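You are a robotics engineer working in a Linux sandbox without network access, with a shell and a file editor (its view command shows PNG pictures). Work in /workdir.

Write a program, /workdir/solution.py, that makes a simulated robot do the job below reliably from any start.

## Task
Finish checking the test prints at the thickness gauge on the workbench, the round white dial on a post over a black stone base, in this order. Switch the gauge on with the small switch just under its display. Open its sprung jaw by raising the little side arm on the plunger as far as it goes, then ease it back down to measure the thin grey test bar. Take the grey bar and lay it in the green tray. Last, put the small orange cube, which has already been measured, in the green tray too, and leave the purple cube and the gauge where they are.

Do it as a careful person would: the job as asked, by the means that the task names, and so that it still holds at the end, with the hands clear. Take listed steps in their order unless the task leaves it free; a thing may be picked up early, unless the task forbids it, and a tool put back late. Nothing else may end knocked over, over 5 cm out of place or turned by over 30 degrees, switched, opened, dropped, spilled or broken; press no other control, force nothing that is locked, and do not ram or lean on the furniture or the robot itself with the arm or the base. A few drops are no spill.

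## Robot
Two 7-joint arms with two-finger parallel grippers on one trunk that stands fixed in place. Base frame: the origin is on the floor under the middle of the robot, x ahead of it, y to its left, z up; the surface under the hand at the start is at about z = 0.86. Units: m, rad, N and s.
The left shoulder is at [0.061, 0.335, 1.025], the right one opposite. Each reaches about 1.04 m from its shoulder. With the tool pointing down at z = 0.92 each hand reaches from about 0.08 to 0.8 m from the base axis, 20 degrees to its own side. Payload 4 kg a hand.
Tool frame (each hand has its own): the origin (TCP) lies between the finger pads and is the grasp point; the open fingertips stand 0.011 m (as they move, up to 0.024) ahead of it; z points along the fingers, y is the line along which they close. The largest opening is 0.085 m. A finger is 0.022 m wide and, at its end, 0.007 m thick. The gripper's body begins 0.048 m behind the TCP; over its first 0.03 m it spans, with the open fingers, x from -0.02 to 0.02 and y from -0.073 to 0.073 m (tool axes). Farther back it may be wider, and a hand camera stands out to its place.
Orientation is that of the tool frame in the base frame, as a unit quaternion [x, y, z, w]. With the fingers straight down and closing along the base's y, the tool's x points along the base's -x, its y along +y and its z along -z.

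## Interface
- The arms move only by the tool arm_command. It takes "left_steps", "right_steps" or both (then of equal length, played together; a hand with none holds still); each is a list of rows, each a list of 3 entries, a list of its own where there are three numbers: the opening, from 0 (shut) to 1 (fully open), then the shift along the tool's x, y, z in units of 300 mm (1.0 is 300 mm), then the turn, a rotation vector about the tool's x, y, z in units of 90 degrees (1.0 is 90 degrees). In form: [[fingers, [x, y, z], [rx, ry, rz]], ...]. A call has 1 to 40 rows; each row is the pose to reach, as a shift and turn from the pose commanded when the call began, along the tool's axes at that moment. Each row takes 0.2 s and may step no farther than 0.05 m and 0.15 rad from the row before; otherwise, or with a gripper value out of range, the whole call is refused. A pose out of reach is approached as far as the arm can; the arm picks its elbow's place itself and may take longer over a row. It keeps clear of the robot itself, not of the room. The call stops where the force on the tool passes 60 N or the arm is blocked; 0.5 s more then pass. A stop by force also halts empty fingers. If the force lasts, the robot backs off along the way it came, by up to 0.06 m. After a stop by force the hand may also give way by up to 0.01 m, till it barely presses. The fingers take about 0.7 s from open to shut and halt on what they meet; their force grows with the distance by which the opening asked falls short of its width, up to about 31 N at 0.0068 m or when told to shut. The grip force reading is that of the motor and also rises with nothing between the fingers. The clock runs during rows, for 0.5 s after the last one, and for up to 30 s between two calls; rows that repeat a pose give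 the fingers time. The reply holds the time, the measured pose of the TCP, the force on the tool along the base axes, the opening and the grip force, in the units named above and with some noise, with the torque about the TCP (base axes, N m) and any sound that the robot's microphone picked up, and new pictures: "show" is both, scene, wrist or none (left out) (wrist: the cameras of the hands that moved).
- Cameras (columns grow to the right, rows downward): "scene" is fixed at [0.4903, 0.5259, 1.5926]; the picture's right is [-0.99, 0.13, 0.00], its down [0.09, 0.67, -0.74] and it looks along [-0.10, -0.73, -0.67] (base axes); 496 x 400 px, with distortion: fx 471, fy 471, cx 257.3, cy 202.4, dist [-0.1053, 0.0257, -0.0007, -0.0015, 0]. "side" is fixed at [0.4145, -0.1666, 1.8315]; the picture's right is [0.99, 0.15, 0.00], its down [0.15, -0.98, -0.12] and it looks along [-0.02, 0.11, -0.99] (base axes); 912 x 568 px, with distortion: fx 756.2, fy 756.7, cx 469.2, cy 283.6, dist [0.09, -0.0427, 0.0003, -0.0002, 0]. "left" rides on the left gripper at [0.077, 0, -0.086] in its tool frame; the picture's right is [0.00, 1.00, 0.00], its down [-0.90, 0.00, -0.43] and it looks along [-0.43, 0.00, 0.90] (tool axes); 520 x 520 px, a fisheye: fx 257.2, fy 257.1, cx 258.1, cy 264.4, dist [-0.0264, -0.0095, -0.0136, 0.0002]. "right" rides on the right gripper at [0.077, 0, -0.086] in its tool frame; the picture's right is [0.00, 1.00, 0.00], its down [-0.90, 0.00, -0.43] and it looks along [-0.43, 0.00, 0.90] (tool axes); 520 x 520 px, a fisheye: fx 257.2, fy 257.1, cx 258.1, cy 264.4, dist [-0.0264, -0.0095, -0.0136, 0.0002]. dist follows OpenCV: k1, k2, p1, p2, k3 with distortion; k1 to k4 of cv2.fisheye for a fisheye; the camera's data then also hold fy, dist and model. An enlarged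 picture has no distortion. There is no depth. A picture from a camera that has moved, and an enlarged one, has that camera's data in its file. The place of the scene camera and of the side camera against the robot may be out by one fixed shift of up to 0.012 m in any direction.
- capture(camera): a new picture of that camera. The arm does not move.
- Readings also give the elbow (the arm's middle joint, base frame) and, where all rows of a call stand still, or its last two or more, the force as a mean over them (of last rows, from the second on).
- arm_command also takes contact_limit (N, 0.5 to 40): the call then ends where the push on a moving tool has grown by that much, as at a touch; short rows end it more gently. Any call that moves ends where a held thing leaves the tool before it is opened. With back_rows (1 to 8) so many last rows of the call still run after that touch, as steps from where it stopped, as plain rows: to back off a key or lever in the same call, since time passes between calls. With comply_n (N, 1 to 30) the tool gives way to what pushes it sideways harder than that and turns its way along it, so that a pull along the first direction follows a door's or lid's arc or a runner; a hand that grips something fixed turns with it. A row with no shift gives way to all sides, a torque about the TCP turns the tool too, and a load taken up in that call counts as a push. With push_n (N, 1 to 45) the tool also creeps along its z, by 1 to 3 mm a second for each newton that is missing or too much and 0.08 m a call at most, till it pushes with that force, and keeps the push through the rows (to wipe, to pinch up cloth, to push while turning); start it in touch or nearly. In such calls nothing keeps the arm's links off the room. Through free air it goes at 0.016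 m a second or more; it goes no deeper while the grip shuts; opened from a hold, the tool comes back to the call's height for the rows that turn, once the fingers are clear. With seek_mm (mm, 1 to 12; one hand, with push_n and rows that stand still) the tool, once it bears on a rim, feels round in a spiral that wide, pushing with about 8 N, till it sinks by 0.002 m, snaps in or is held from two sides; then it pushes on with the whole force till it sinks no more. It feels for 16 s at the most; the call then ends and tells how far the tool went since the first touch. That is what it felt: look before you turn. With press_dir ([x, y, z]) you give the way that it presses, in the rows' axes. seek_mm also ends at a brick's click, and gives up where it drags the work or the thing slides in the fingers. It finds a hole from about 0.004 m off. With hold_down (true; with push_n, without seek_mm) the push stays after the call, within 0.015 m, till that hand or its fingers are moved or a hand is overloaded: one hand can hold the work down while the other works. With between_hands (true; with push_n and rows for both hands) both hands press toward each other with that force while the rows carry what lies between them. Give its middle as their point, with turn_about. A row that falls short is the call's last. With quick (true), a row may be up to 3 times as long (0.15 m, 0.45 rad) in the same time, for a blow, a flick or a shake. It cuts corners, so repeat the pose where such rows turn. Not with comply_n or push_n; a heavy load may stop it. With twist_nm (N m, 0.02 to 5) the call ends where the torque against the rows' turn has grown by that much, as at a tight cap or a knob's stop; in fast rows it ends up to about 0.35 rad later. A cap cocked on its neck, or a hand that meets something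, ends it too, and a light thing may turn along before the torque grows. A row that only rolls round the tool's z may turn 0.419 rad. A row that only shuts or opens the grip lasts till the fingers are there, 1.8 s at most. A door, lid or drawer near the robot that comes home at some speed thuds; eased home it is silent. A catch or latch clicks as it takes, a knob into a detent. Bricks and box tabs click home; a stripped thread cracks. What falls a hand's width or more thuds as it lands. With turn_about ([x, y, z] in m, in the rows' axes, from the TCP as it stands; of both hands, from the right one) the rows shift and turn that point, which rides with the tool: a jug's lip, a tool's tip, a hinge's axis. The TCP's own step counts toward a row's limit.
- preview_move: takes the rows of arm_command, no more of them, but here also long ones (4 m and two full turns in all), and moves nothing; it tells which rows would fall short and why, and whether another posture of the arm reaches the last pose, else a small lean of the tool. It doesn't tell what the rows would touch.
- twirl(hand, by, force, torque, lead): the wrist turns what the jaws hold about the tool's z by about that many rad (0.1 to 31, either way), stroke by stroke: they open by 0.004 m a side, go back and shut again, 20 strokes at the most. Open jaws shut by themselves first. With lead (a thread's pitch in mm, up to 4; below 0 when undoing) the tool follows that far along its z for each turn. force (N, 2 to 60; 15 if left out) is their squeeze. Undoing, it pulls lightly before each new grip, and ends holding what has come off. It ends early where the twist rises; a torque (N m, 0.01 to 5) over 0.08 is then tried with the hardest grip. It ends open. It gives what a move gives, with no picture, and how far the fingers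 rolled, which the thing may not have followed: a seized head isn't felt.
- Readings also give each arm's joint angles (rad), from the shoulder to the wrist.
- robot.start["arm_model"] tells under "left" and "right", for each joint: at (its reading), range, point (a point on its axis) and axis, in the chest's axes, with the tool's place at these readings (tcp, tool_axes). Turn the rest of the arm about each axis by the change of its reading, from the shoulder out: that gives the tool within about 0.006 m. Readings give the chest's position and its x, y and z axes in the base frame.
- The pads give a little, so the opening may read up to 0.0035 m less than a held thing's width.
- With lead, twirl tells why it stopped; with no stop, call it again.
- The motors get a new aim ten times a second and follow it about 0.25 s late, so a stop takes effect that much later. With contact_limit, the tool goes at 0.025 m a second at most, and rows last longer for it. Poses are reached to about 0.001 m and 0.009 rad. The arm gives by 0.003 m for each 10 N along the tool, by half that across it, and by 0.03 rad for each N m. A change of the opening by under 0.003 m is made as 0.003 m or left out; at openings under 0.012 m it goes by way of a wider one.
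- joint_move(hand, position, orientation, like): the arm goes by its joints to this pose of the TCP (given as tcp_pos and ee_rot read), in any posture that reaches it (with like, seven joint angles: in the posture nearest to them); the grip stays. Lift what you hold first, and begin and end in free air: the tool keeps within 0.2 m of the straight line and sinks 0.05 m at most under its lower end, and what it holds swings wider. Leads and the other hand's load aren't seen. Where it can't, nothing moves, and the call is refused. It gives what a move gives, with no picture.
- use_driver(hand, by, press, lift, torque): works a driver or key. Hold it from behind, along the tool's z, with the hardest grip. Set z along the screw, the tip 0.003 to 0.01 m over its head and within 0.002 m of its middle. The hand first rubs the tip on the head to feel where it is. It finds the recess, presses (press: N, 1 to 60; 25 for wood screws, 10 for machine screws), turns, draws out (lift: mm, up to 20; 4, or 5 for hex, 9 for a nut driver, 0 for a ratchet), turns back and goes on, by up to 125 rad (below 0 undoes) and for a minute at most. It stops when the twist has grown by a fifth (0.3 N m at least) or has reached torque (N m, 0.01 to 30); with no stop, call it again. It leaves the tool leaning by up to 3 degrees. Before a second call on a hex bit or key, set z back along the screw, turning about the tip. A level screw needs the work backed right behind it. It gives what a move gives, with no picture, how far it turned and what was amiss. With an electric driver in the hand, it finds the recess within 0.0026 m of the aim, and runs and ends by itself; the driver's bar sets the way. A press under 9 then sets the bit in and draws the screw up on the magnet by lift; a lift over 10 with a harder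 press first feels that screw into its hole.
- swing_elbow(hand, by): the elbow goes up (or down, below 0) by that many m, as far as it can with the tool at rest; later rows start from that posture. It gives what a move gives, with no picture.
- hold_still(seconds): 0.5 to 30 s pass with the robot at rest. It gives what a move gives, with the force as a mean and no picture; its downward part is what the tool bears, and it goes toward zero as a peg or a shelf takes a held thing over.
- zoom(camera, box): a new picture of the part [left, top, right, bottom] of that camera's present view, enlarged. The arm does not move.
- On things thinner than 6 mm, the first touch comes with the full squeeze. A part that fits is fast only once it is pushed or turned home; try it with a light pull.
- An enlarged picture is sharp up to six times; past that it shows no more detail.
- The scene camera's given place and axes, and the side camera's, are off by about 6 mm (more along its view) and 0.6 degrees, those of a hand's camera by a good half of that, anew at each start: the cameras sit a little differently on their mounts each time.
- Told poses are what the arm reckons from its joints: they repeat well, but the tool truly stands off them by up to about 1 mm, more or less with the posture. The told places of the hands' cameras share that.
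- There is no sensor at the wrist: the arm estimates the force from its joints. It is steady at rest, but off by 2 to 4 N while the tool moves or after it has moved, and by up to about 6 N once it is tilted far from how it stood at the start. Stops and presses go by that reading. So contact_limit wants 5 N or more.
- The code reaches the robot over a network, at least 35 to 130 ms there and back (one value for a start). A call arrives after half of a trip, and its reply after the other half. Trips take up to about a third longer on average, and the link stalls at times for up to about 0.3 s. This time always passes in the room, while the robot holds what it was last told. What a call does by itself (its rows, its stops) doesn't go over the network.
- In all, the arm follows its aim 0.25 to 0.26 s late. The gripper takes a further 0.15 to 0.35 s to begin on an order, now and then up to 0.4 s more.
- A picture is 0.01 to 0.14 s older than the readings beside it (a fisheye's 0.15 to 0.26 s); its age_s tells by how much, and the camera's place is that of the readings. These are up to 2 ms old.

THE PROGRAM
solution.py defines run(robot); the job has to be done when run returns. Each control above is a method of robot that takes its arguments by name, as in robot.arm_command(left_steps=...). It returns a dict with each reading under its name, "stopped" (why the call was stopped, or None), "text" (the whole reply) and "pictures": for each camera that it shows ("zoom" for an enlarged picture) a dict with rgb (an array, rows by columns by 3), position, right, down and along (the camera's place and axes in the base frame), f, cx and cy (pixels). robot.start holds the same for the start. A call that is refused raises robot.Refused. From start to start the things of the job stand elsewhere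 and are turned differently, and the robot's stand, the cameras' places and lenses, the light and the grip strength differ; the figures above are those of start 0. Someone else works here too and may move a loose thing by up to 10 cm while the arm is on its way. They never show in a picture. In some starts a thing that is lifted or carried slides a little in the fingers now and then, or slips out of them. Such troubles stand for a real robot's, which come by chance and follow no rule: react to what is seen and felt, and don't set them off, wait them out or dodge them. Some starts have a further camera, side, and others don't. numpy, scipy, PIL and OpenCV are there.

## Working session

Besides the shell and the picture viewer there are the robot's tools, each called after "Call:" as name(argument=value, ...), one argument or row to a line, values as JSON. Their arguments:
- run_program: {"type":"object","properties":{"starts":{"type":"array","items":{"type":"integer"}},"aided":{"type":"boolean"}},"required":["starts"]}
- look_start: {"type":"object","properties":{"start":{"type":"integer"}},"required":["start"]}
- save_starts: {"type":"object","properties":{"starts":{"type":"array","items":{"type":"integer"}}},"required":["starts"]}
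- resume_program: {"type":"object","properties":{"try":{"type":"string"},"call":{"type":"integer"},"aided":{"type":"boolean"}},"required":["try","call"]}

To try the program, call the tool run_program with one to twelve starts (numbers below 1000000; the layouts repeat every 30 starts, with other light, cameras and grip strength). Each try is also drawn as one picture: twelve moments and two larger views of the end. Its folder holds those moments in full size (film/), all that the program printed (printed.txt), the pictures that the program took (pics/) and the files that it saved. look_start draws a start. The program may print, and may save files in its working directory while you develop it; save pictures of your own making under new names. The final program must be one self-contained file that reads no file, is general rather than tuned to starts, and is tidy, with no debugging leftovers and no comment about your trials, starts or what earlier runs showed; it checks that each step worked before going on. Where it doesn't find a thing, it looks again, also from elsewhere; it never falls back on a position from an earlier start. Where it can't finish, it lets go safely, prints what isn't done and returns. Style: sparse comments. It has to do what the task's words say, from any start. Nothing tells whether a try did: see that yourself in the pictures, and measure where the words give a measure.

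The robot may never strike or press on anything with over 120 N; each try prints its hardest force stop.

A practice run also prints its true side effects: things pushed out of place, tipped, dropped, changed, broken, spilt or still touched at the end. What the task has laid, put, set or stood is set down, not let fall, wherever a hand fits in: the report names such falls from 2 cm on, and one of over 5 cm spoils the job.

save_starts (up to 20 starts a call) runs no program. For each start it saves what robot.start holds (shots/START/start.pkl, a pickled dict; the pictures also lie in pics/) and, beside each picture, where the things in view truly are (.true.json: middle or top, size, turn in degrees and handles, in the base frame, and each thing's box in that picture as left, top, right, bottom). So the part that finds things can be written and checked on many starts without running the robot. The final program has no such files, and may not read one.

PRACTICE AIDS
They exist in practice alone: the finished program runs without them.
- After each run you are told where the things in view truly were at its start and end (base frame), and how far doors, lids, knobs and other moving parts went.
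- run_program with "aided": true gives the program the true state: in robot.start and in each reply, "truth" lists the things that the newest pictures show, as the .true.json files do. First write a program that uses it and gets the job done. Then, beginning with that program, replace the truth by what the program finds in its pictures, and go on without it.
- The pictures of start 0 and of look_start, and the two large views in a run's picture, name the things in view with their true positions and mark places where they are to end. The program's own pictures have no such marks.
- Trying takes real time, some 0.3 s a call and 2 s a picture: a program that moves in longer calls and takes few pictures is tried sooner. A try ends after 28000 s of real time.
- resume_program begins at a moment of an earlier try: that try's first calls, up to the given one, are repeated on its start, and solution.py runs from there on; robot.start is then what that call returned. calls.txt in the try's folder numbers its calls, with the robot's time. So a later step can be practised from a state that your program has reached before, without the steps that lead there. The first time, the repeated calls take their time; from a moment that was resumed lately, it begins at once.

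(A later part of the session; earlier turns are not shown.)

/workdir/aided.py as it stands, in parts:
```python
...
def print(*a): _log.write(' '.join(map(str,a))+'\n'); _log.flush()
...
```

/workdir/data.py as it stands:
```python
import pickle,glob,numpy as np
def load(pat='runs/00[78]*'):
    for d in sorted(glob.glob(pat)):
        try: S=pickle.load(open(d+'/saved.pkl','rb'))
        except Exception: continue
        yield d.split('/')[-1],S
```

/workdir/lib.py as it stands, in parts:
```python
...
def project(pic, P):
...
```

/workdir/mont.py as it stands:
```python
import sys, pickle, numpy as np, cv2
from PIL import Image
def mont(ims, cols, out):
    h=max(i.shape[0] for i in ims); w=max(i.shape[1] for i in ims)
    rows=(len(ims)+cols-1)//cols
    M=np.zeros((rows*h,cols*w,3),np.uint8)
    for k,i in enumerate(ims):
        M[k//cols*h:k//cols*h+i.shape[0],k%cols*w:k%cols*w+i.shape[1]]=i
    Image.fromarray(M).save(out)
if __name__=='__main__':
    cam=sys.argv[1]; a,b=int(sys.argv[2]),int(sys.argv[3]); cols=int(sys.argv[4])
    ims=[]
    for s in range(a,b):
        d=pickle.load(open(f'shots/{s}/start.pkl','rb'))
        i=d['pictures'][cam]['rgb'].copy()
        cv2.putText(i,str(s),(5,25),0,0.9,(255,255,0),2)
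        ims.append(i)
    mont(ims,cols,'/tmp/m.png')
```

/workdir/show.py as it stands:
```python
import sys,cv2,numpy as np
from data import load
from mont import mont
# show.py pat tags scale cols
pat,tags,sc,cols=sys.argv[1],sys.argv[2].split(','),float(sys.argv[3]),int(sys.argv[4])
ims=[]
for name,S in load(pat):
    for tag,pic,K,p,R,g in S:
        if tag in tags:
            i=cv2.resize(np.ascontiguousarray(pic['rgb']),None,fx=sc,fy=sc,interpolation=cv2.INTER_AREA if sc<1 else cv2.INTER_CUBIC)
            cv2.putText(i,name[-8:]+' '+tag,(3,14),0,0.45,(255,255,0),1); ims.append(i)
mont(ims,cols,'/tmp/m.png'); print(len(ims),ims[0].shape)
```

View /tmp/m.png

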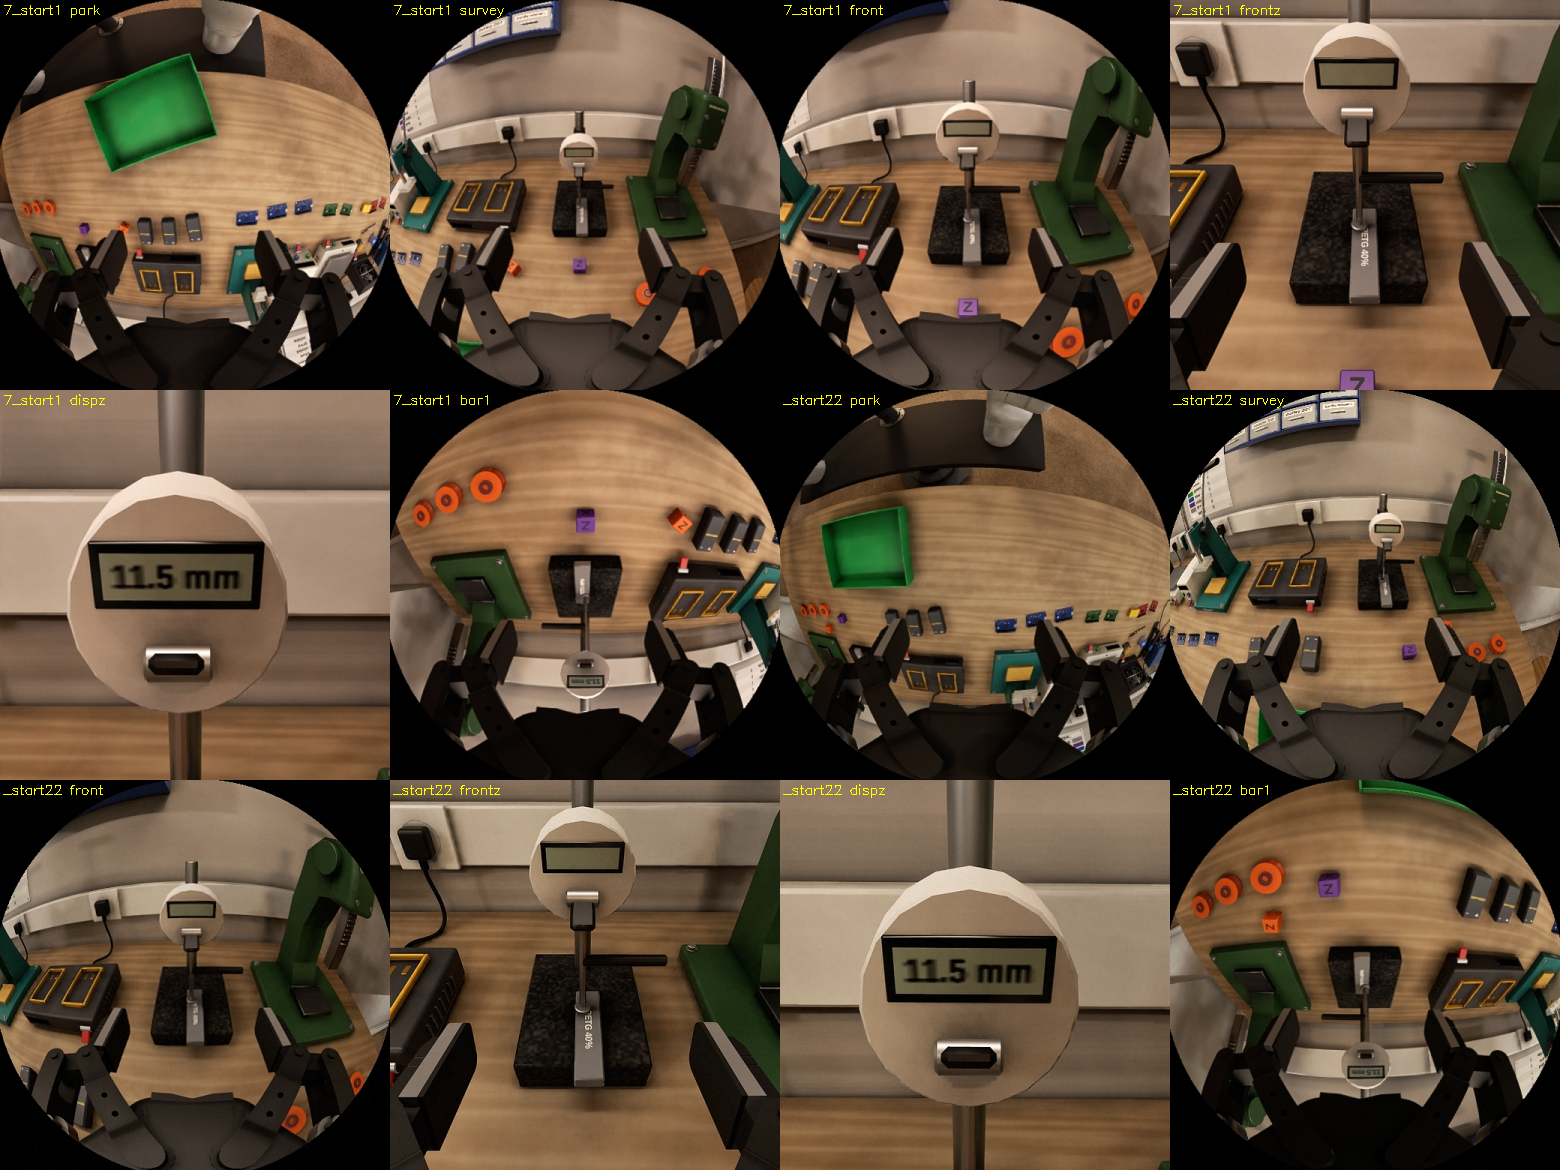

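View /tmp/m2.png

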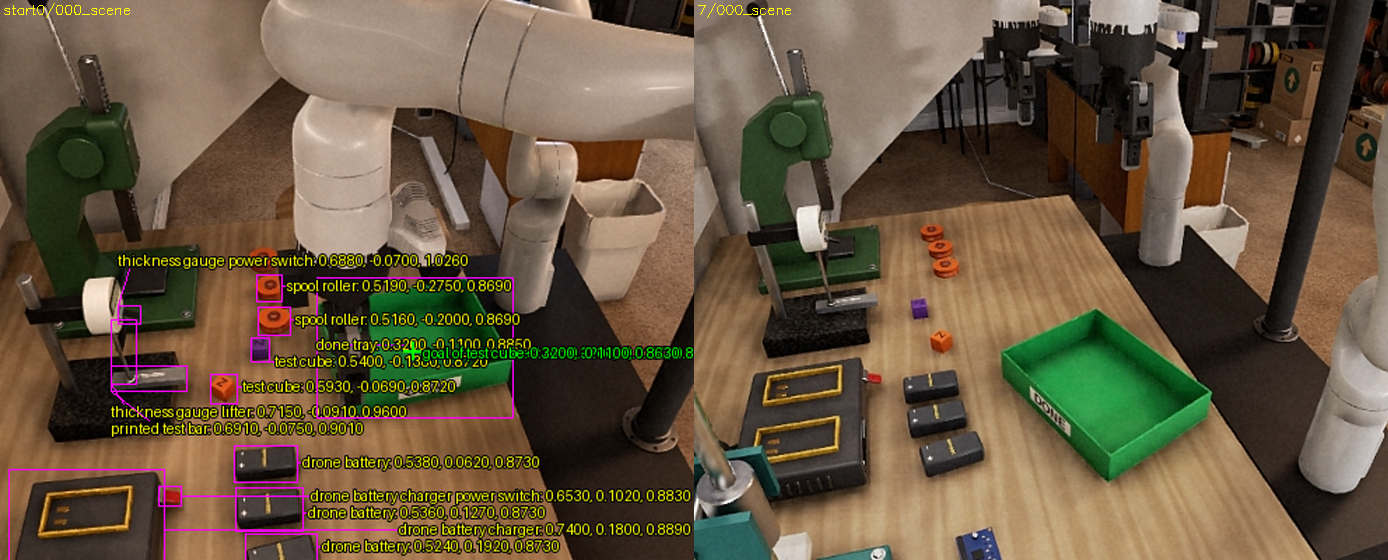

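```bash
cd /workdir && python - <<'E'
from data import load
import numpy as np
for name,S in load('runs/007_start1'):
    for tag,pic,K,p,R,g in S[:4]:
        print(tag,{k:(v if k!='rgb' else v.shape) for k,v in pic.items() if k!='truth'})
    for k,v in S[0][2].items(): print(k,v)
for name,S in load():
    print(name,[ (round(S[0][2][k]['centre'][0],3),round(S[0][2][k]['centre'][1],3),S[0][2][k].get('yaw')) for k in ('printed test bar','done tray','orange','purple') if k in S[0][2]])
E
grep -n -B3 -A3 thud runs/008_start2/log.txt runs/008_start3/log.txt runs/007_start1/log.txt | cut -c1-200 | head -40; grep -c thud runs/00[78]*/log.txt
```

```text
park {'position': array([0.2827, 0.2601, 1.286 ]), 'right': array([-9.0e-04,  1.0e+00, -1.7e-03]), 'down': array([0.9012, 0.0015, 0.4334]), 'along': array([ 0.4334, -0.0011, -0.9012]), 'f': 257.2, 'cx': 258.1, 'cy': 264.4, 'fy': 257.1, 'dist': array([-0.0264, -0.0095, -0.0136,  0.0002]), 'model': 'fisheye', 'age_s': 0.183, 'rgb': (520, 520, 3)}
survey {'position': array([ 0.4259, -0.07  ,  1.2294]), 'right': array([-2.3e-03, -1.0e+00,  8.0e-04]), 'down': array([-0.7129,  0.0012, -0.7013]), 'along': array([ 0.7013, -0.0022, -0.7129]), 'f': 257.2, 'cx': 258.1, 'cy': 264.4, 'fy': 257.1, 'dist': array([-0.0264, -0.0095, -0.0136,  0.0002]), 'model': 'fisheye', 'age_s': 0.196, 'rgb': (520, 520, 3)}
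front {'position': array([ 0.5129, -0.0705,  1.1255]), 'right': array([ 0.0012, -1.    ,  0.0017]), 'down': array([-0.651 , -0.0021, -0.7591]), 'along': array([ 7.591e-01, -1.000e-04, -6.510e-01]), 'f': 257.2, 'cx': 258.1, 'cy': 264.4, 'fy': 257.1, 'dist': array([-0.0264, -0.0095, -0.0136,  0.0002]), 'model': 'fisheye', 'age_s': 0.188, 'rgb': (520, 520, 3)}
frontz {'position': array([ 0.5129, -0.0704,  1.1255]), 'right': array([ 0.0013, -1.    ,  0.0017]), 'down': array([-0.6512, -0.0022, -0.7589]), 'along': array([ 0.7589, -0.    , -0.6512]), 'f': 410.6, 'cx': 262.6, 'cy': 255.7, 'age_s': 0.205, 'rgb': (520, 520, 3)}
thickness gauge power switch {'name': 'thickness gauge power switch', 'centre': [0.688, -0.07, 1.026], 'handles': [[0.682, -0.07, 1.023]], 'moves': 'turns', 'axis': [0.0, 1.0, 0.0], 'pivot': [0.7, -0.07, 1.031], 'now': -24.0, 'shut_open': [-24.0, 24.0]}
thickness gauge lifter {'name': 'thickness gauge lifter', 'centre': [0.715, -0.091, 0.96], 'handles': [[0.715, -0.12, 0.966]], 'moves': 'slides', 'axis': [0.0, 0.0, 1.0], 'now': 0.0115, 'shut_open': [0.0, 0.05]}
printed test bar {'name': 'printed test bar', 'centre': [0.691, -0.075, 0.901], 'size': [0.1, 0.024, 0.012], 'yaw': 180.0, 'tilt': 0, 'foot_top_z': [0.895, 0.907]}
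orange {'name': 'test cube', 'centre': [0.573, 0.069, 0.872], 'size': [0.025, 0.025, 0.025], 'yaw': -121.0, 'tilt': 0, 'foot_top_z': [0.86, 0.885]}
done tray {'name': 'done tray', 'centre': [0.282, 0.166, 0.885], 'size': [0.24, 0.18, 0.05], 'yaw': 108.0, 'tilt': 0, 'foot_top_z': [0.86, 0.91]}
arbor press ram {'name': 'arbor press ram', 'centre': [0.72, -0.3, 1.123], 'moves': 'slides', 'axis': [0.0, 0.0, -1.0], 'now': -0.0, 'shut_open': [0.0, 0.07]}
purple {'name': 'test cube', 'centre': [0.584, -0.07, 0.872], 'size': [0.025, 0.025, 0.025], 'yaw': -90.0, 'tilt': 0, 'foot_top_z': [0.86, 0.885]}
drone battery charger power switch {'name': 'drone battery charger power switch', 'centre': [0.653, 0.102, 0.883], 'handles': [[0.647, 0.102, 0.88]], 'moves': 'turns', 'axis': [0.0, 1.0, 0.0], 'pivot': [0.665, 0.102, 0.888], 'now': -24.0, 'shut_open': [-24.0, 24.0]}
arbor press lever {'name': 'arbor press lever', 'centre': [0.769, -0.375, 1.259], 'handles': [[0.78, -0.395, 1.325]], 'moves': 'turns', 'axis': [0.0, -1.0, 0.0], 'pivot': [0.75, -0.35, 1.145], 'now': -0.0, 'shut_open': [0.0, 95.0]}
007_start1 [(0.691, -0.075, 180.0), (0.282, 0.166, 108.0), (0.573, 0.069, -121.0), (0.584, -0.07, -90.0)]
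007_start22 [(0.741, -0.125, 180.0), (0.372, -0.009, -89.0), (0.642, -0.261, -10.0), (0.59, -0.165, -90.0)]
008_start15 [(0.741, -0.075, 180.0), (0.492, 0.144, 92.0), (0.573, -0.113, -162.0), (0.661, -0.07, -90.0)]
008_start17 [(0.691, -0.025, 180.0), (0.298, 0.345, 19.0), (0.498, 0.024, 69.0), (0.54, 0.01, -90.0)]
008_start2 [(0.691, -0.075, 180.0), (0.312, 0.064, -80.0), (0.591, 0.219, -113.0), (0.497, -0.07, -90.0)]
008_start24 [(0.691, -0.075, 180.0), (0.358, 0.33, -116.0), (0.568, -0.132, -48.0), (0.604, -0.07, -90.0)]
008_start25 [(0.691, -0.025, 180.0), (0.301, 0.105, 37.0), (0.586, -0.17, 50.0), (0.54, -0.096, -90.0)]
008_start28 [(0.691, -0.125, 180.0), (0.332, -0.121, 177.0), (0.556, -0.051, -85.0), (0.54, -0.168, -90.0)]
008_start3 [(0.691, -0.075, 180.0), (0.327, 0.19, 11.0), (0.523, 0.07, 20.0), (0.54, -0.032, -90.0)]
008_start5 [(0.691, -0.125, 180.0), (0.336, -0.072, -16.0), (0.591, -0.059, -75.0), (0.54, -0.083, -90.0)]
008_start7 [(0.741, -0.075, 180.0), (0.391, 0.2, 111.0), (0.598, 0.029, 43.0), (0.625, -0.07, -90.0)]
008_start9 [(0.741, -0.025, 180.0), (0.373, -0.027, 134.0), (0.644, -0.15, -139.0), (0.59, -0.052, -90.0)]
runs/008_start2/log.txt-6-    0 0.0018 [-5.1 -3.  -9. ]
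runs/008_start2/log.txt-7-    1 0.0027 [-5.5 -3.2 -8.8]
runs/008_start2/log.txt-8-    2 0.0033 [-5.3 -3.1 -8.9]
runs/008_start2/log.txt:9:   [23] arm_command None ['heard: thud']
runs/008_start2/log.txt-10-    3 0.0048 [-3.  -1.3 -9. ]
runs/008_start2/log.txt-11-    4 0.0056 [-2.3 -1.3 -9.2]
runs/008_start2/log.txt-12-    5 0.0063 [-2.2 -1.4 -9.1]
--
runs/008_start3/log.txt-4-switch [0.4 0.2 1.5]
runs/008_start3/log.txt-5-lift 1.8 -3.3 0.9887
runs/008_start3/log.txt-6-    0 0.0009 [-1.5  1.4 -3.9]
runs/008_start3/log.txt:7:   [21] arm_command None ['heard: thud']
runs/008_start3/log.txt-8-    1 0.0019 [-1.5  1.9 -4.2]
runs/008_start3/log.txt-9-    2 0.0027 [-1.4  1.3 -4.5]
runs/008_start3/log.txt-10-    3 0.0039 [-1.2  1.3 -4.9]
runs/008_start15/log.txt:1
runs/008_start17/log.txt:1
runs/008_start2/log.txt:1
runs/008_start24/log.txt:0
runs/008_start25/log.txt:2
runs/008_start28/log.txt:0
runs/008_start3/log.txt:1
runs/008_start5/log.txt:1
runs/008_start7/log.txt:0
runs/008_start9/log.txt:0grep: runs/007_start1/log.txt: No such file or directory
```

```bash
cd /workdir && python - <<'E'
from data import load
import numpy as np, cv2
from mont import mont
ims=[];ims2=[]
for name,S in load():
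    for tag,pic,K,p,R,g in S:
        if g>0.08 and pic.get('model')=='fisheye': ims.append(pic['rgb'])
A=np.array(ims); print(A.shape)
med=np.median(A,0).astype(np.uint8)
dark=(A.max(3)<90).mean(0)
a=cv2.resize(med,None,fx=1.5,fy=1.5); b=cv2.resize((dark*255).astype(np.uint8),None,fx=1.5,fy=1.5)
mont([a,np.dstack([b]*3)],2,'/tmp/m.png')
E
```

```text
(146, 520, 520, 3)
```

View /tmp/m.png

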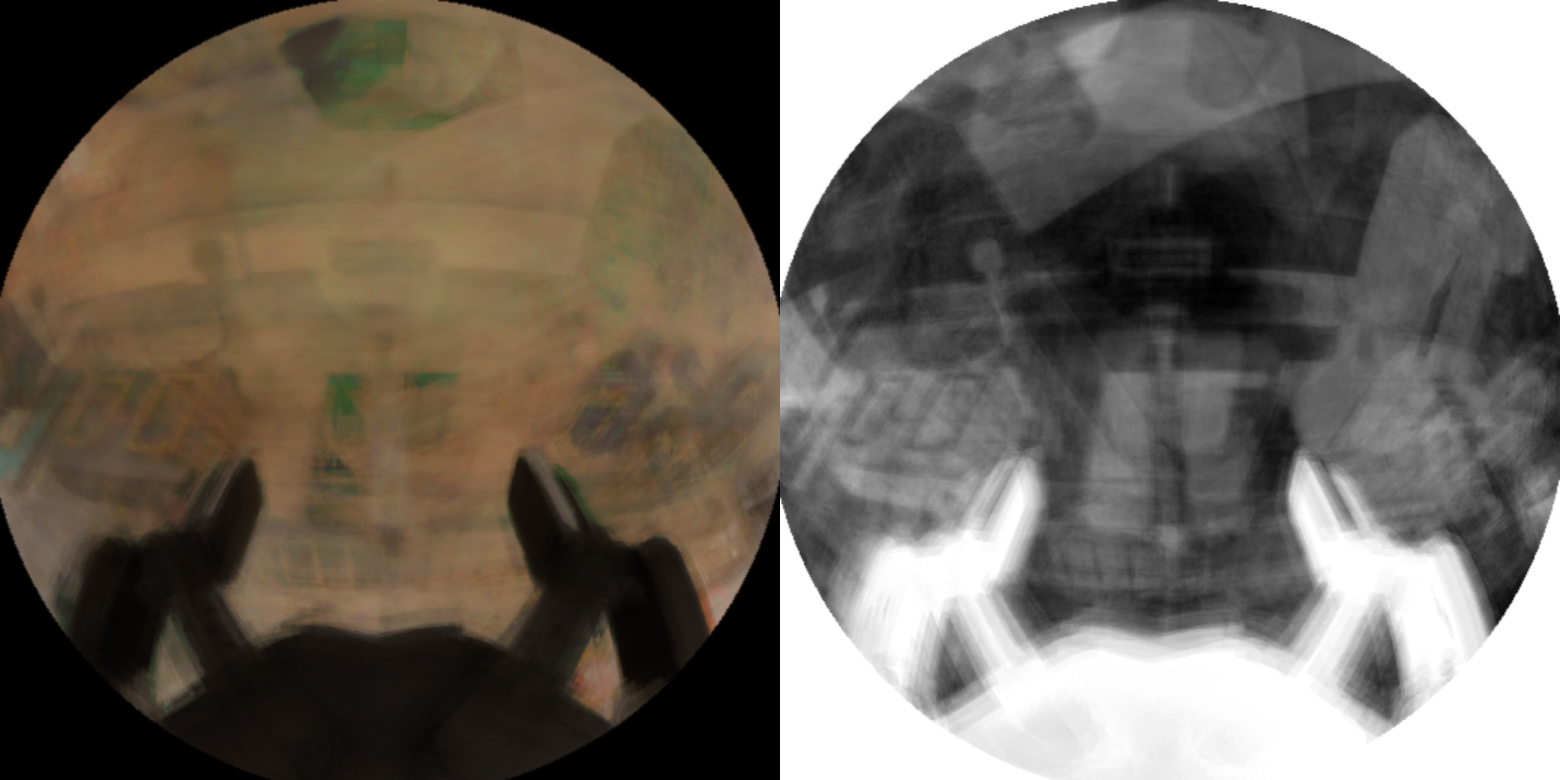

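```bash
cd /workdir && cat > col.py <<'E'
from data import load
from lib import project
import numpy as np, cv2, json, glob, pickle
import matplotlib
E
python -c "import matplotlib" 2>&1; cat > col.py <<'E'
from data import load
from lib import project
import numpy as np, cv2
def H(a): a=np.radians(a); return np.array([[np.cos(a),-np.sin(a),0],[np.sin(a),np.cos(a),0],[0,0,1]])
def samp(pic,P):
    uv=project(pic,P); ok=(uv[:,0]>5)&(uv[:,0]<514)&(uv[:,1]>5)&(uv[:,1]<514)
    if pic.get('model')=='fisheye': ok&=(uv[:,1]<290)|((abs(uv[:,0]-258)<70)&(uv[:,1]<400)); ok&=np.hypot(uv[:,0]-258,uv[:,1]-264)<250
    uv=np.round(uv[ok]).astype(int); return pic['rgb'][uv[:,1],uv[:,0]].astype(float)
rng=np.random.default_rng(0)
def feat(c):
    c=c+4; return np.stack([np.log(c[:,0]/c[:,1]),np.log(c[:,2]/c[:,1]),np.log(c.mean(1))],1)
for name,S in load():
    for tag,pic,K,p,R,g in S:
        if tag not in ('park','bar1','bar2z','cube1z','frontz'): continue
        if name[-2:] not in ('t1','22','t2','17','28','t9'): continue
        out={}
        W=samp(pic,np.c_[rng.uniform(0.25,0.68,3000),rng.uniform(-0.35,0.4,3000),np.full(3000,0.86)])
        f=feat(W); ok=(f[:,0]>0.1)&(f[:,1]<-0.1)&(f[:,0]<0.6); w=np.median(f[ok],0)
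        s=f'{name[-7:]:8}{tag:7} wood {np.round(w,2)} sd {np.round(f[ok].std(0),2)}'
        for k,lab in (('printed test bar','bar'),('orange','or'),('done tray','tray')):
            t=K[k]; sz=np.array(t['size']); P=rng.uniform(-.33,.33,(300,3))*sz; P[:,2]=sz[2]/2*(-.9 if lab=='tray' else 1)
            c=samp(pic,P@H(t['yaw']).T+t['centre'])
            if len(c)>200: s+=f' | {lab} {np.round(np.median(feat(c),0)-w,2)}'
        print(s)
E
python col.py
```

```text
Traceback (most recent call last):
  File "<string>", line 1, in <module>
    import matplotlib
ModuleNotFoundError: No module named 'matplotlib'
_start1 park    wood [ 0.29 -0.36  4.84] sd [0.05 0.05 0.29] | tray [-1.32 -0.39 -0.33]
_start1 frontz  wood [ 0.31 -0.35  4.72] sd [0.08 0.09 0.88] | bar [-0.16  0.25 -0.02]
_start1 bar1    wood [ 0.3  -0.35  4.85] sd [0.05 0.07 0.54] | bar [-0.17  0.27  0.06] | or [ 0.4  -0.31  0.12]
_start1 bar2z   wood [ 0.31 -0.37  4.77] sd [0.04 0.07 0.83] | bar [-0.18  0.29  0.03]
_start1 cube1z  wood [ 0.29 -0.33  4.79] sd [0.06 0.07 0.66] | or [ 0.33 -0.13  0.16]
start22 park    wood [ 0.26 -0.39  4.73] sd [0.04 0.06 0.24] | tray [-1.44 -0.46 -0.46]
start22 frontz  wood [ 0.28 -0.37  4.66] sd [0.05 0.08 0.75] | bar [-0.18  0.26 -0.1 ]
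start22 bar1    wood [ 0.27 -0.39  4.67] sd [0.05 0.08 0.47] | bar [-0.18  0.29  0.09] | or [ 0.63 -0.75  0.06]
start22 bar2z   wood [ 0.3  -0.41  4.58] sd [0.02 0.03 0.09] | bar [-0.2   0.3  -0.02]
start22 cube1z  wood [ 0.33 -0.45  4.41] sd [0.04 0.05 0.2 ] | or [ 0.61 -0.57  0.11]
start17 park    wood [ 0.27 -0.38  4.72] sd [0.05 0.06 0.3 ] | or [ 0.4  -0.29 -0.1 ] | tray [-1.21 -0.34 -0.22]
start17 frontz  wood [ 0.28 -0.33  4.84] sd [0.09 0.09 0.87] | bar [-0.15  0.25  0.03]
start17 bar1    wood [ 0.26 -0.36  4.7 ] sd [0.06 0.08 0.53] | bar [-0.17  0.27 -0.07] | or [ 0.22 -0.06  0.21]
start17 bar2z   wood [ 0.26 -0.37  4.67] sd [0.05 0.07 0.7 ] | bar [-0.17  0.28 -0.04]
start17 cube1z  wood [ 0.3  -0.36  4.91] sd [0.03 0.04 0.14] | or [ 0.34 -0.2   0.04]
_start2 park    wood [ 0.18 -0.26  4.97] sd [0.06 0.06 0.27] | or [ 0.26 -0.35  0.07] | tray [-1.24 -0.4  -0.39]
_start2 frontz  wood [ 0.22 -0.28  4.99] sd [0.09 0.09 0.91] | bar [-0.13  0.24  0.  ]
_start2 bar1    wood [ 0.18 -0.26  4.96] sd [0.06 0.06 0.46] | bar [-0.13  0.25  0.01] | or [ 0.16 -0.18  0.12]
_start2 bar2z   wood [ 0.2  -0.27  5.05] sd [0.05 0.05 0.82] | bar [-0.15  0.26  0.01]
_start2 cube1z  wood [ 0.16 -0.23  5.06] sd [0.06 0.05 0.3 ] | or [ 0.21 -0.16  0.04]
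start28 park    wood [ 0.23 -0.33  4.97] sd [0.05 0.05 0.27] | tray [-1.42 -0.48 -0.57]
start28 frontz  wood [ 0.18 -0.27  4.73] sd [0.05 0.05 0.93] | bar [-0.16  0.26  0.02]
start28 bar1    wood [ 0.27 -0.34  4.88] sd [0.06 0.06 0.49] | bar [-0.16  0.27  0.03] | or [ 0.31 -0.22  0.08]
start28 bar2z   wood [ 0.28 -0.35  4.92] sd [0.04 0.04 0.6 ] | bar [-0.17  0.28  0.  ]
start28 cube1z  wood [ 0.2  -0.31  4.68] sd [0.07 0.05 0.24] | or [ 0.33 -0.28  0.06]
_start9 park    wood [ 0.18 -0.32  4.98] sd [0.05 0.06 0.22] | tray [-1.36 -0.44 -0.48]
_start9 frontz  wood [ 0.2  -0.33  4.91] sd [0.05 0.09 0.54] | bar [-0.13  0.25 -0.03] | or [-0.07  0.16 -1.23]
_start9 bar1    wood [ 0.2  -0.32  4.92] sd [0.06 0.07 0.47] | bar [-0.15  0.26  0.1 ] | or [ 0.5  -0.59 -0.06]
_start9 bar2z   wood [ 0.21 -0.34  4.99] sd [0.03 0.02 0.08] | bar [-0.16  0.28  0.04]
_start9 cube1z  wood [ 0.28 -0.4   4.7 ] sd [0.04 0.04 0.18] | or [ 0.51 -0.69  0.03]
```

```bash
cd /workdir && python show.py 'runs/008*' bar2z,cube1z 0.6 5
```

```text
20 (312, 312, 3)
```

View /tmp/m.png

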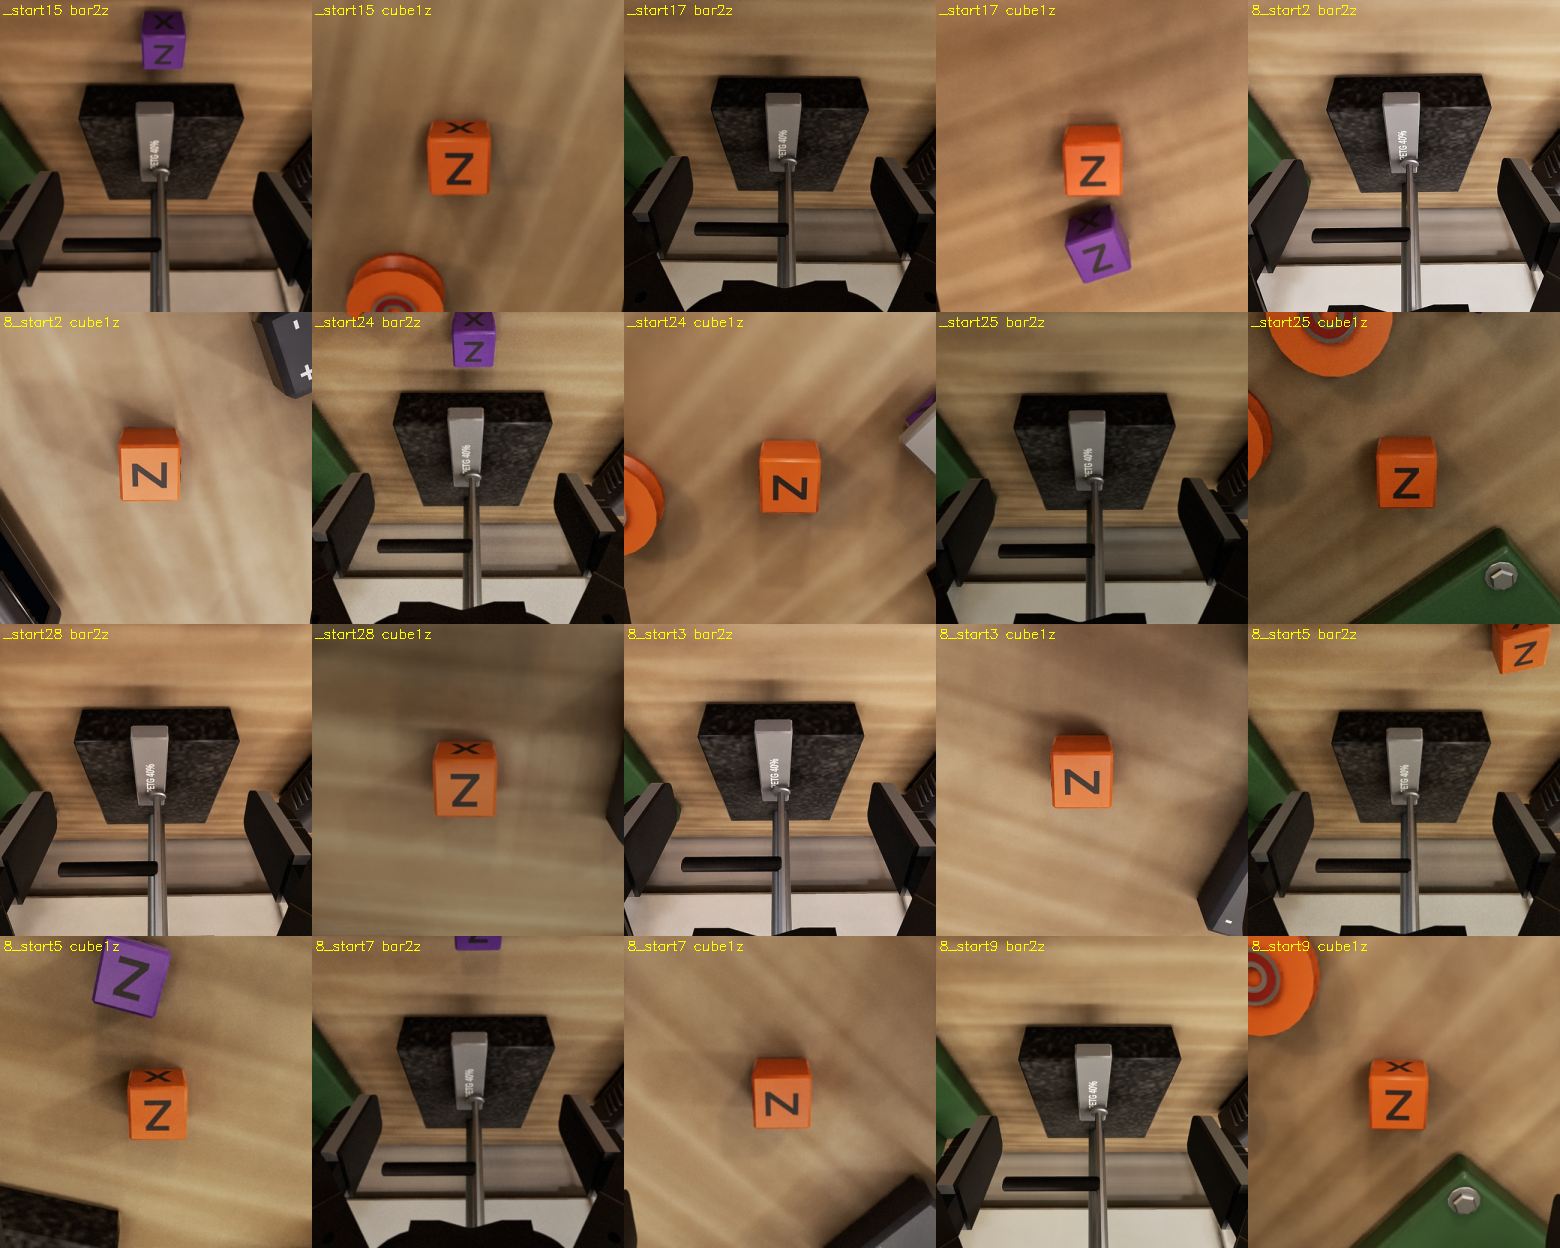

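```bash
cd /workdir && cat > see.py <<'E'
import itertools

import cv2
import numpy as np
from scipy.spatial.transform import Rotation as Rot

BENCH = 0.86
UP = np.array([0.0, 0.0, 1.0])
rad = np.radians


def wrap(angle):
    return (angle + np.pi) % (2 * np.pi) - np.pi


def heading(yaw):
    return np.array([np.cos(yaw), np.sin(yaw), 0.0])


def ramp(value, zero, one):
    return np.clip((value - zero) / (one - zero), 0, 1)


def turned(yaw, pitch=0.0, roll=0.0):
    return Rot.from_euler('ZYX', [yaw, pitch, roll]).as_matrix()


class Box:
    def __init__(self, centre, size, rot=np.eye(3)):
        self.centre, self.size, self.rot = np.array(centre, float), np.array(size, float), rot

    @classmethod
    def span(cls, x, y, z):
        ends = np.array([x, y, z])
        return cls(ends.mean(1), abs(ends[:, 1] - ends[:, 0]))

    def placed(self, pos, rot):
        return Box(pos + rot @ self.centre, self.size, rot @ self.rot)

    def local(self, points):
        return (points - self.centre) @ self.rot

    def distance(self, points):
        out = abs(self.local(points)) - self.size / 2
        return np.linalg.norm(np.maximum(out, 0), axis=-1) + np.minimum(out.max(-1), 0)

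    def blocks(self, eye, rays, margin):
        start, way = self.local(eye), rays @ self.rot + 1e-9
        half = self.size / 2 + margin
        a, b = (-half - start) / way, (half - start) / way
        return np.maximum(np.minimum(a, b).max(-1), 0) < np.maximum(a, b).min(-1)

    def skin(self, step):
        grid = np.array(list(itertools.product(*[np.linspace(-1, 1, int(s / step) + 2) for s in self.size])))
        return self.centre + (grid[abs(grid).max(1) == 1] * self.size / 2) @ self.rot.T


def fingertip(gap):
    return 0.024 - 0.013 * (gap / 0.085) ** 2


def hand_shape(gap):
    tip, pad = fingertip(gap), gap / 2
    boxes = [Box.span((-0.034, 0.034), (-0.04, 0.04), (-0.2, -0.066)),
             Box.span((-0.02, 0.02), (-0.062 - gap / 8, 0.062 + gap / 8), (-0.1, -0.048))]
    for side in (1, -1):
        boxes += [Box.span((-0.011, 0.011), (side * pad, side * (pad + 0.008)), (tip - 0.036, tip)),
                  Box.span((-0.018, 0.018), (side * max(pad - 0.008, 0), side * (pad + 0.027)), (-0.06, tip - 0.04))]
    return boxes


# The twelve edges of a box: the axis along each, and the two faces that meet in it.
EDGES = [(k, (k + 1) % 3, (k + 2) % 3, s, t) for k in range(3) for s in (-1, 1) for t in (-1, 1)]
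EDGE_WAY = np.array([np.eye(3)[k] for k, *_ in EDGES])
EDGE_FACES = np.array([[s * np.eye(3)[i], t * np.eye(3)[j]] for _, i, j, s, t in EDGES])


class View:
    """A picture, with its colours taken relative to the bench's wood."""

    def __init__(self, pic, hand=(), wood=None):
        self.pic, self.eye = pic, np.array(pic['position'])
        self.axes = np.array([pic['right'], pic['down'], pic['along']])
        self.focal = np.array([pic['f'], pic.get('fy', pic['f'])])
        self.middle = np.array([pic['cx'], pic['cy']])
        self.fisheye = pic.get('model') == 'fisheye'
        self.shape = pic['rgb'].shape[:2]
        self.grid = np.dstack(np.meshgrid(np.arange(1.5, self.shape[1], 4), np.arange(1.5, self.shape[0], 4)))
        self.rays = self.ray(self.grid)
        self.known = ~self.covered(hand, 0.005)
        if self.fisheye:
            self.known &= self.full(np.linalg.norm(self.grid - self.middle, axis=2) < 0.485 * self.shape[0])
        rgb = cv2.GaussianBlur(np.asarray(pic['rgb'], np.float32), (0, 0), 0.7) + 6
        tone = np.log(np.dstack([rgb[..., 0] / rgb[..., 1], rgb[..., 2] / rgb[..., 1], rgb.mean(2)]))
        self.wood = self.wood_tone(tone) if wood is None else wood
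        red, blue, light = (tone - self.wood).transpose(2, 0, 1)
        shade = np.minimum(light, 0)
        self.maps = {
            'orange': ramp(red + 0.2 * shade, 0.11, 0.21) * ramp(blue + 0.15 * red, 0.03, -0.03),
            'green': ramp(red, -0.5, -0.8) * ramp(blue, 0.3, 0.1),
            'grey': (ramp(blue - red - 0.1 * shade, 0.17, 0.3) * ramp(light, -1.1, -0.75)
                     * ramp(red, -0.48, -0.36) * ramp(red, 0.08, 0.0) * ramp(blue, 0.65, 0.5)),
            'dark': ramp(light, -0.6, -1.15),
            'wood': ((abs(red + 0.15 * shade) < 0.17) & (abs(blue - 0.1 * shade) < 0.18) & (light > -1.1)).astype(np.float32),
        }
        for name in self.maps:
            self.maps[name] = np.where(self.known, self.maps[name], np.nan).astype(np.float32)

    def wood_tone(self, tone):
        ground = self.on_plane(self.rays, BENCH)
        bench = self.full((abs(ground[..., 0] - 0.5) < 0.3) & (abs(ground[..., 1]) < 0.4)) & self.known
        woody = (abs(tone[..., 0] - 0.26) < 0.24) & (abs(tone[..., 1] + 0.37) < 0.27) & (tone[..., 2] > 3.7)
        return np.median(tone[bench & woody if (bench & woody).sum() > 500 else self.known], axis=0)

    def bend(self, angle):
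        k = self.pic['dist']
        return angle * np.polyval([k[3], k[2], k[1], k[0], 1], angle ** 2)

    def project(self, points):
        cam = (points - self.eye) @ self.axes.T
        if not self.fisheye:
            return cam[..., :2] / np.maximum(cam[..., 2:], 1e-6) * self.focal + self.middle
        off = np.linalg.norm(cam[..., :2], axis=-1, keepdims=True) + 1e-9
        return cam[..., :2] / off * self.bend(np.minimum(np.arctan2(off, cam[..., 2:]), 1.3)) * self.focal + self.middle

    def ray(self, pixels):
        flat = (pixels - self.middle) / self.focal
        if self.fisheye:
            off = np.linalg.norm(flat, axis=-1, keepdims=True) + 1e-9
            angles = np.linspace(0, 1.3, 80)
            flat = flat / off * np.tan(np.interp(off, self.bend(angles), angles))
        return np.concatenate([flat, np.ones_like(flat[..., :1])], -1) @ self.axes

    def on_plane(self, rays, z):
        return self.eye + rays * (z - self.eye[2]) / np.minimum(rays[..., 2:], -1e-6)

    def full(self, coarse):
        return cv2.resize(coarse.astype(np.float32), self.shape[::-1]) > 0.5

    def covered(self, boxes, margin):
        mask = np.zeros(self.grid.shape[:2], bool)
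        for box in boxes:
            mask |= box.blocks(self.eye, self.rays, margin)
        return self.full(mask)

    def sample(self, image, points):
        uv = self.project(points).astype(np.float32)
        values = cv2.remap(image, uv.reshape(-1, uv.shape[-2], 2), None, cv2.INTER_LINEAR, borderValue=np.nan)
        return values.reshape(uv.shape[:-1])

    def outline(self, colour, size, centres, rots, reach):
        """For each pose of a box: how much of its outline has the colour just inside and not just outside."""
        half = size / 2
        eye = np.einsum('nij,ni->nj', rots, self.eye - centres)
        facing = np.einsum('nk,efk->nef', eye, EDGE_FACES) > abs(EDGE_FACES) @ half
        pose, edge = np.nonzero(facing[..., 0] != facing[..., 1])
        middle, way = EDGE_FACES.sum(1)[edge] * half, EDGE_WAY[edge] * half
        normal = np.cross(way, middle - eye[pose])
        length = np.linalg.norm(normal, axis=1)
        normal *= (np.sign((normal * middle).sum(1)) / length)[:, None]
        middle, way, normal = (np.einsum('nij,nj->ni', rots[pose], v)[:, None] for v in (middle, way, normal))
        points = centres[pose][:, None] + middle + way * np.linspace(-0.9, 0.9, 10)[:, None]
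        offset = normal * reach * np.tile([0.4, 1.0], 5)[:, None]
        step = self.sample(self.maps[colour], points - offset) - self.sample(self.maps[colour], points + offset)
        total = np.bincount(pose, length, len(centres)) + 1e-12
        return (np.bincount(pose, length * np.nan_to_num(step).mean(1), len(centres)) / total,
                np.bincount(pose, length * np.isfinite(step).mean(1), len(centres)) / total)
E
cat > tv.py <<'E'
from see import *
from data import load
def views(S):
    out={};last=None
    for tag,pic,K,p,R,g in S:
        hand=[b.placed(p,R) for b in hand_shape(g)]
        out[tag]=(pic,hand,last if pic.get('model')!='fisheye' else None,K,p,R,g)
        if pic.get('model')=='fisheye': last=tag
    cache={}
    def get(tag):
        if tag not in cache:
            pic,hand,par,K,p,R,g=out[tag]
            v=View(pic,hand,get(par).wood if par else None); v.K=K; v.p=p; v.R=R; v.g=g; cache[tag]=v
        return cache[tag]
    get.tags=list(out)
    return get
def vis(v):
    m={k:np.nan_to_num(x) for k,x in v.maps.items()}
    im=np.zeros(v.shape+(3,))+60
    for k,c in (('wood',(120,100,60)),('dark',(0,0,0)),('green',(0,255,0)),('grey',(255,255,255)),('orange',(255,100,0))):
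        im=im*(1-m[k][...,None])+m[k][...,None]*np.array(c)
    im[~v.known]=v.pic['rgb'][~v.known]*0.8+(0,0,70)
    return np.clip(im,0,255).astype(np.uint8)
if __name__=='__main__':
    import sys
    from mont import mont
    ims=[]
    for a in sys.argv[1:]:
        run,tag=a.split(':')
        for name,S in load('runs/*start'+run):
            v=views(S)(tag); ims+=[cv2.resize(x,(390,390),interpolation=cv2.INTER_AREA) for x in (np.ascontiguousarray(v.pic['rgb']),vis(v))]
    mont(ims,4,'/tmp/m.png')
E
python tv.py 2:bar1 2:cube1z 25:bar2z 25:frontz 9:lpark 24:cube1 3:overbar 28:rdown
```

```text
(no output)
```

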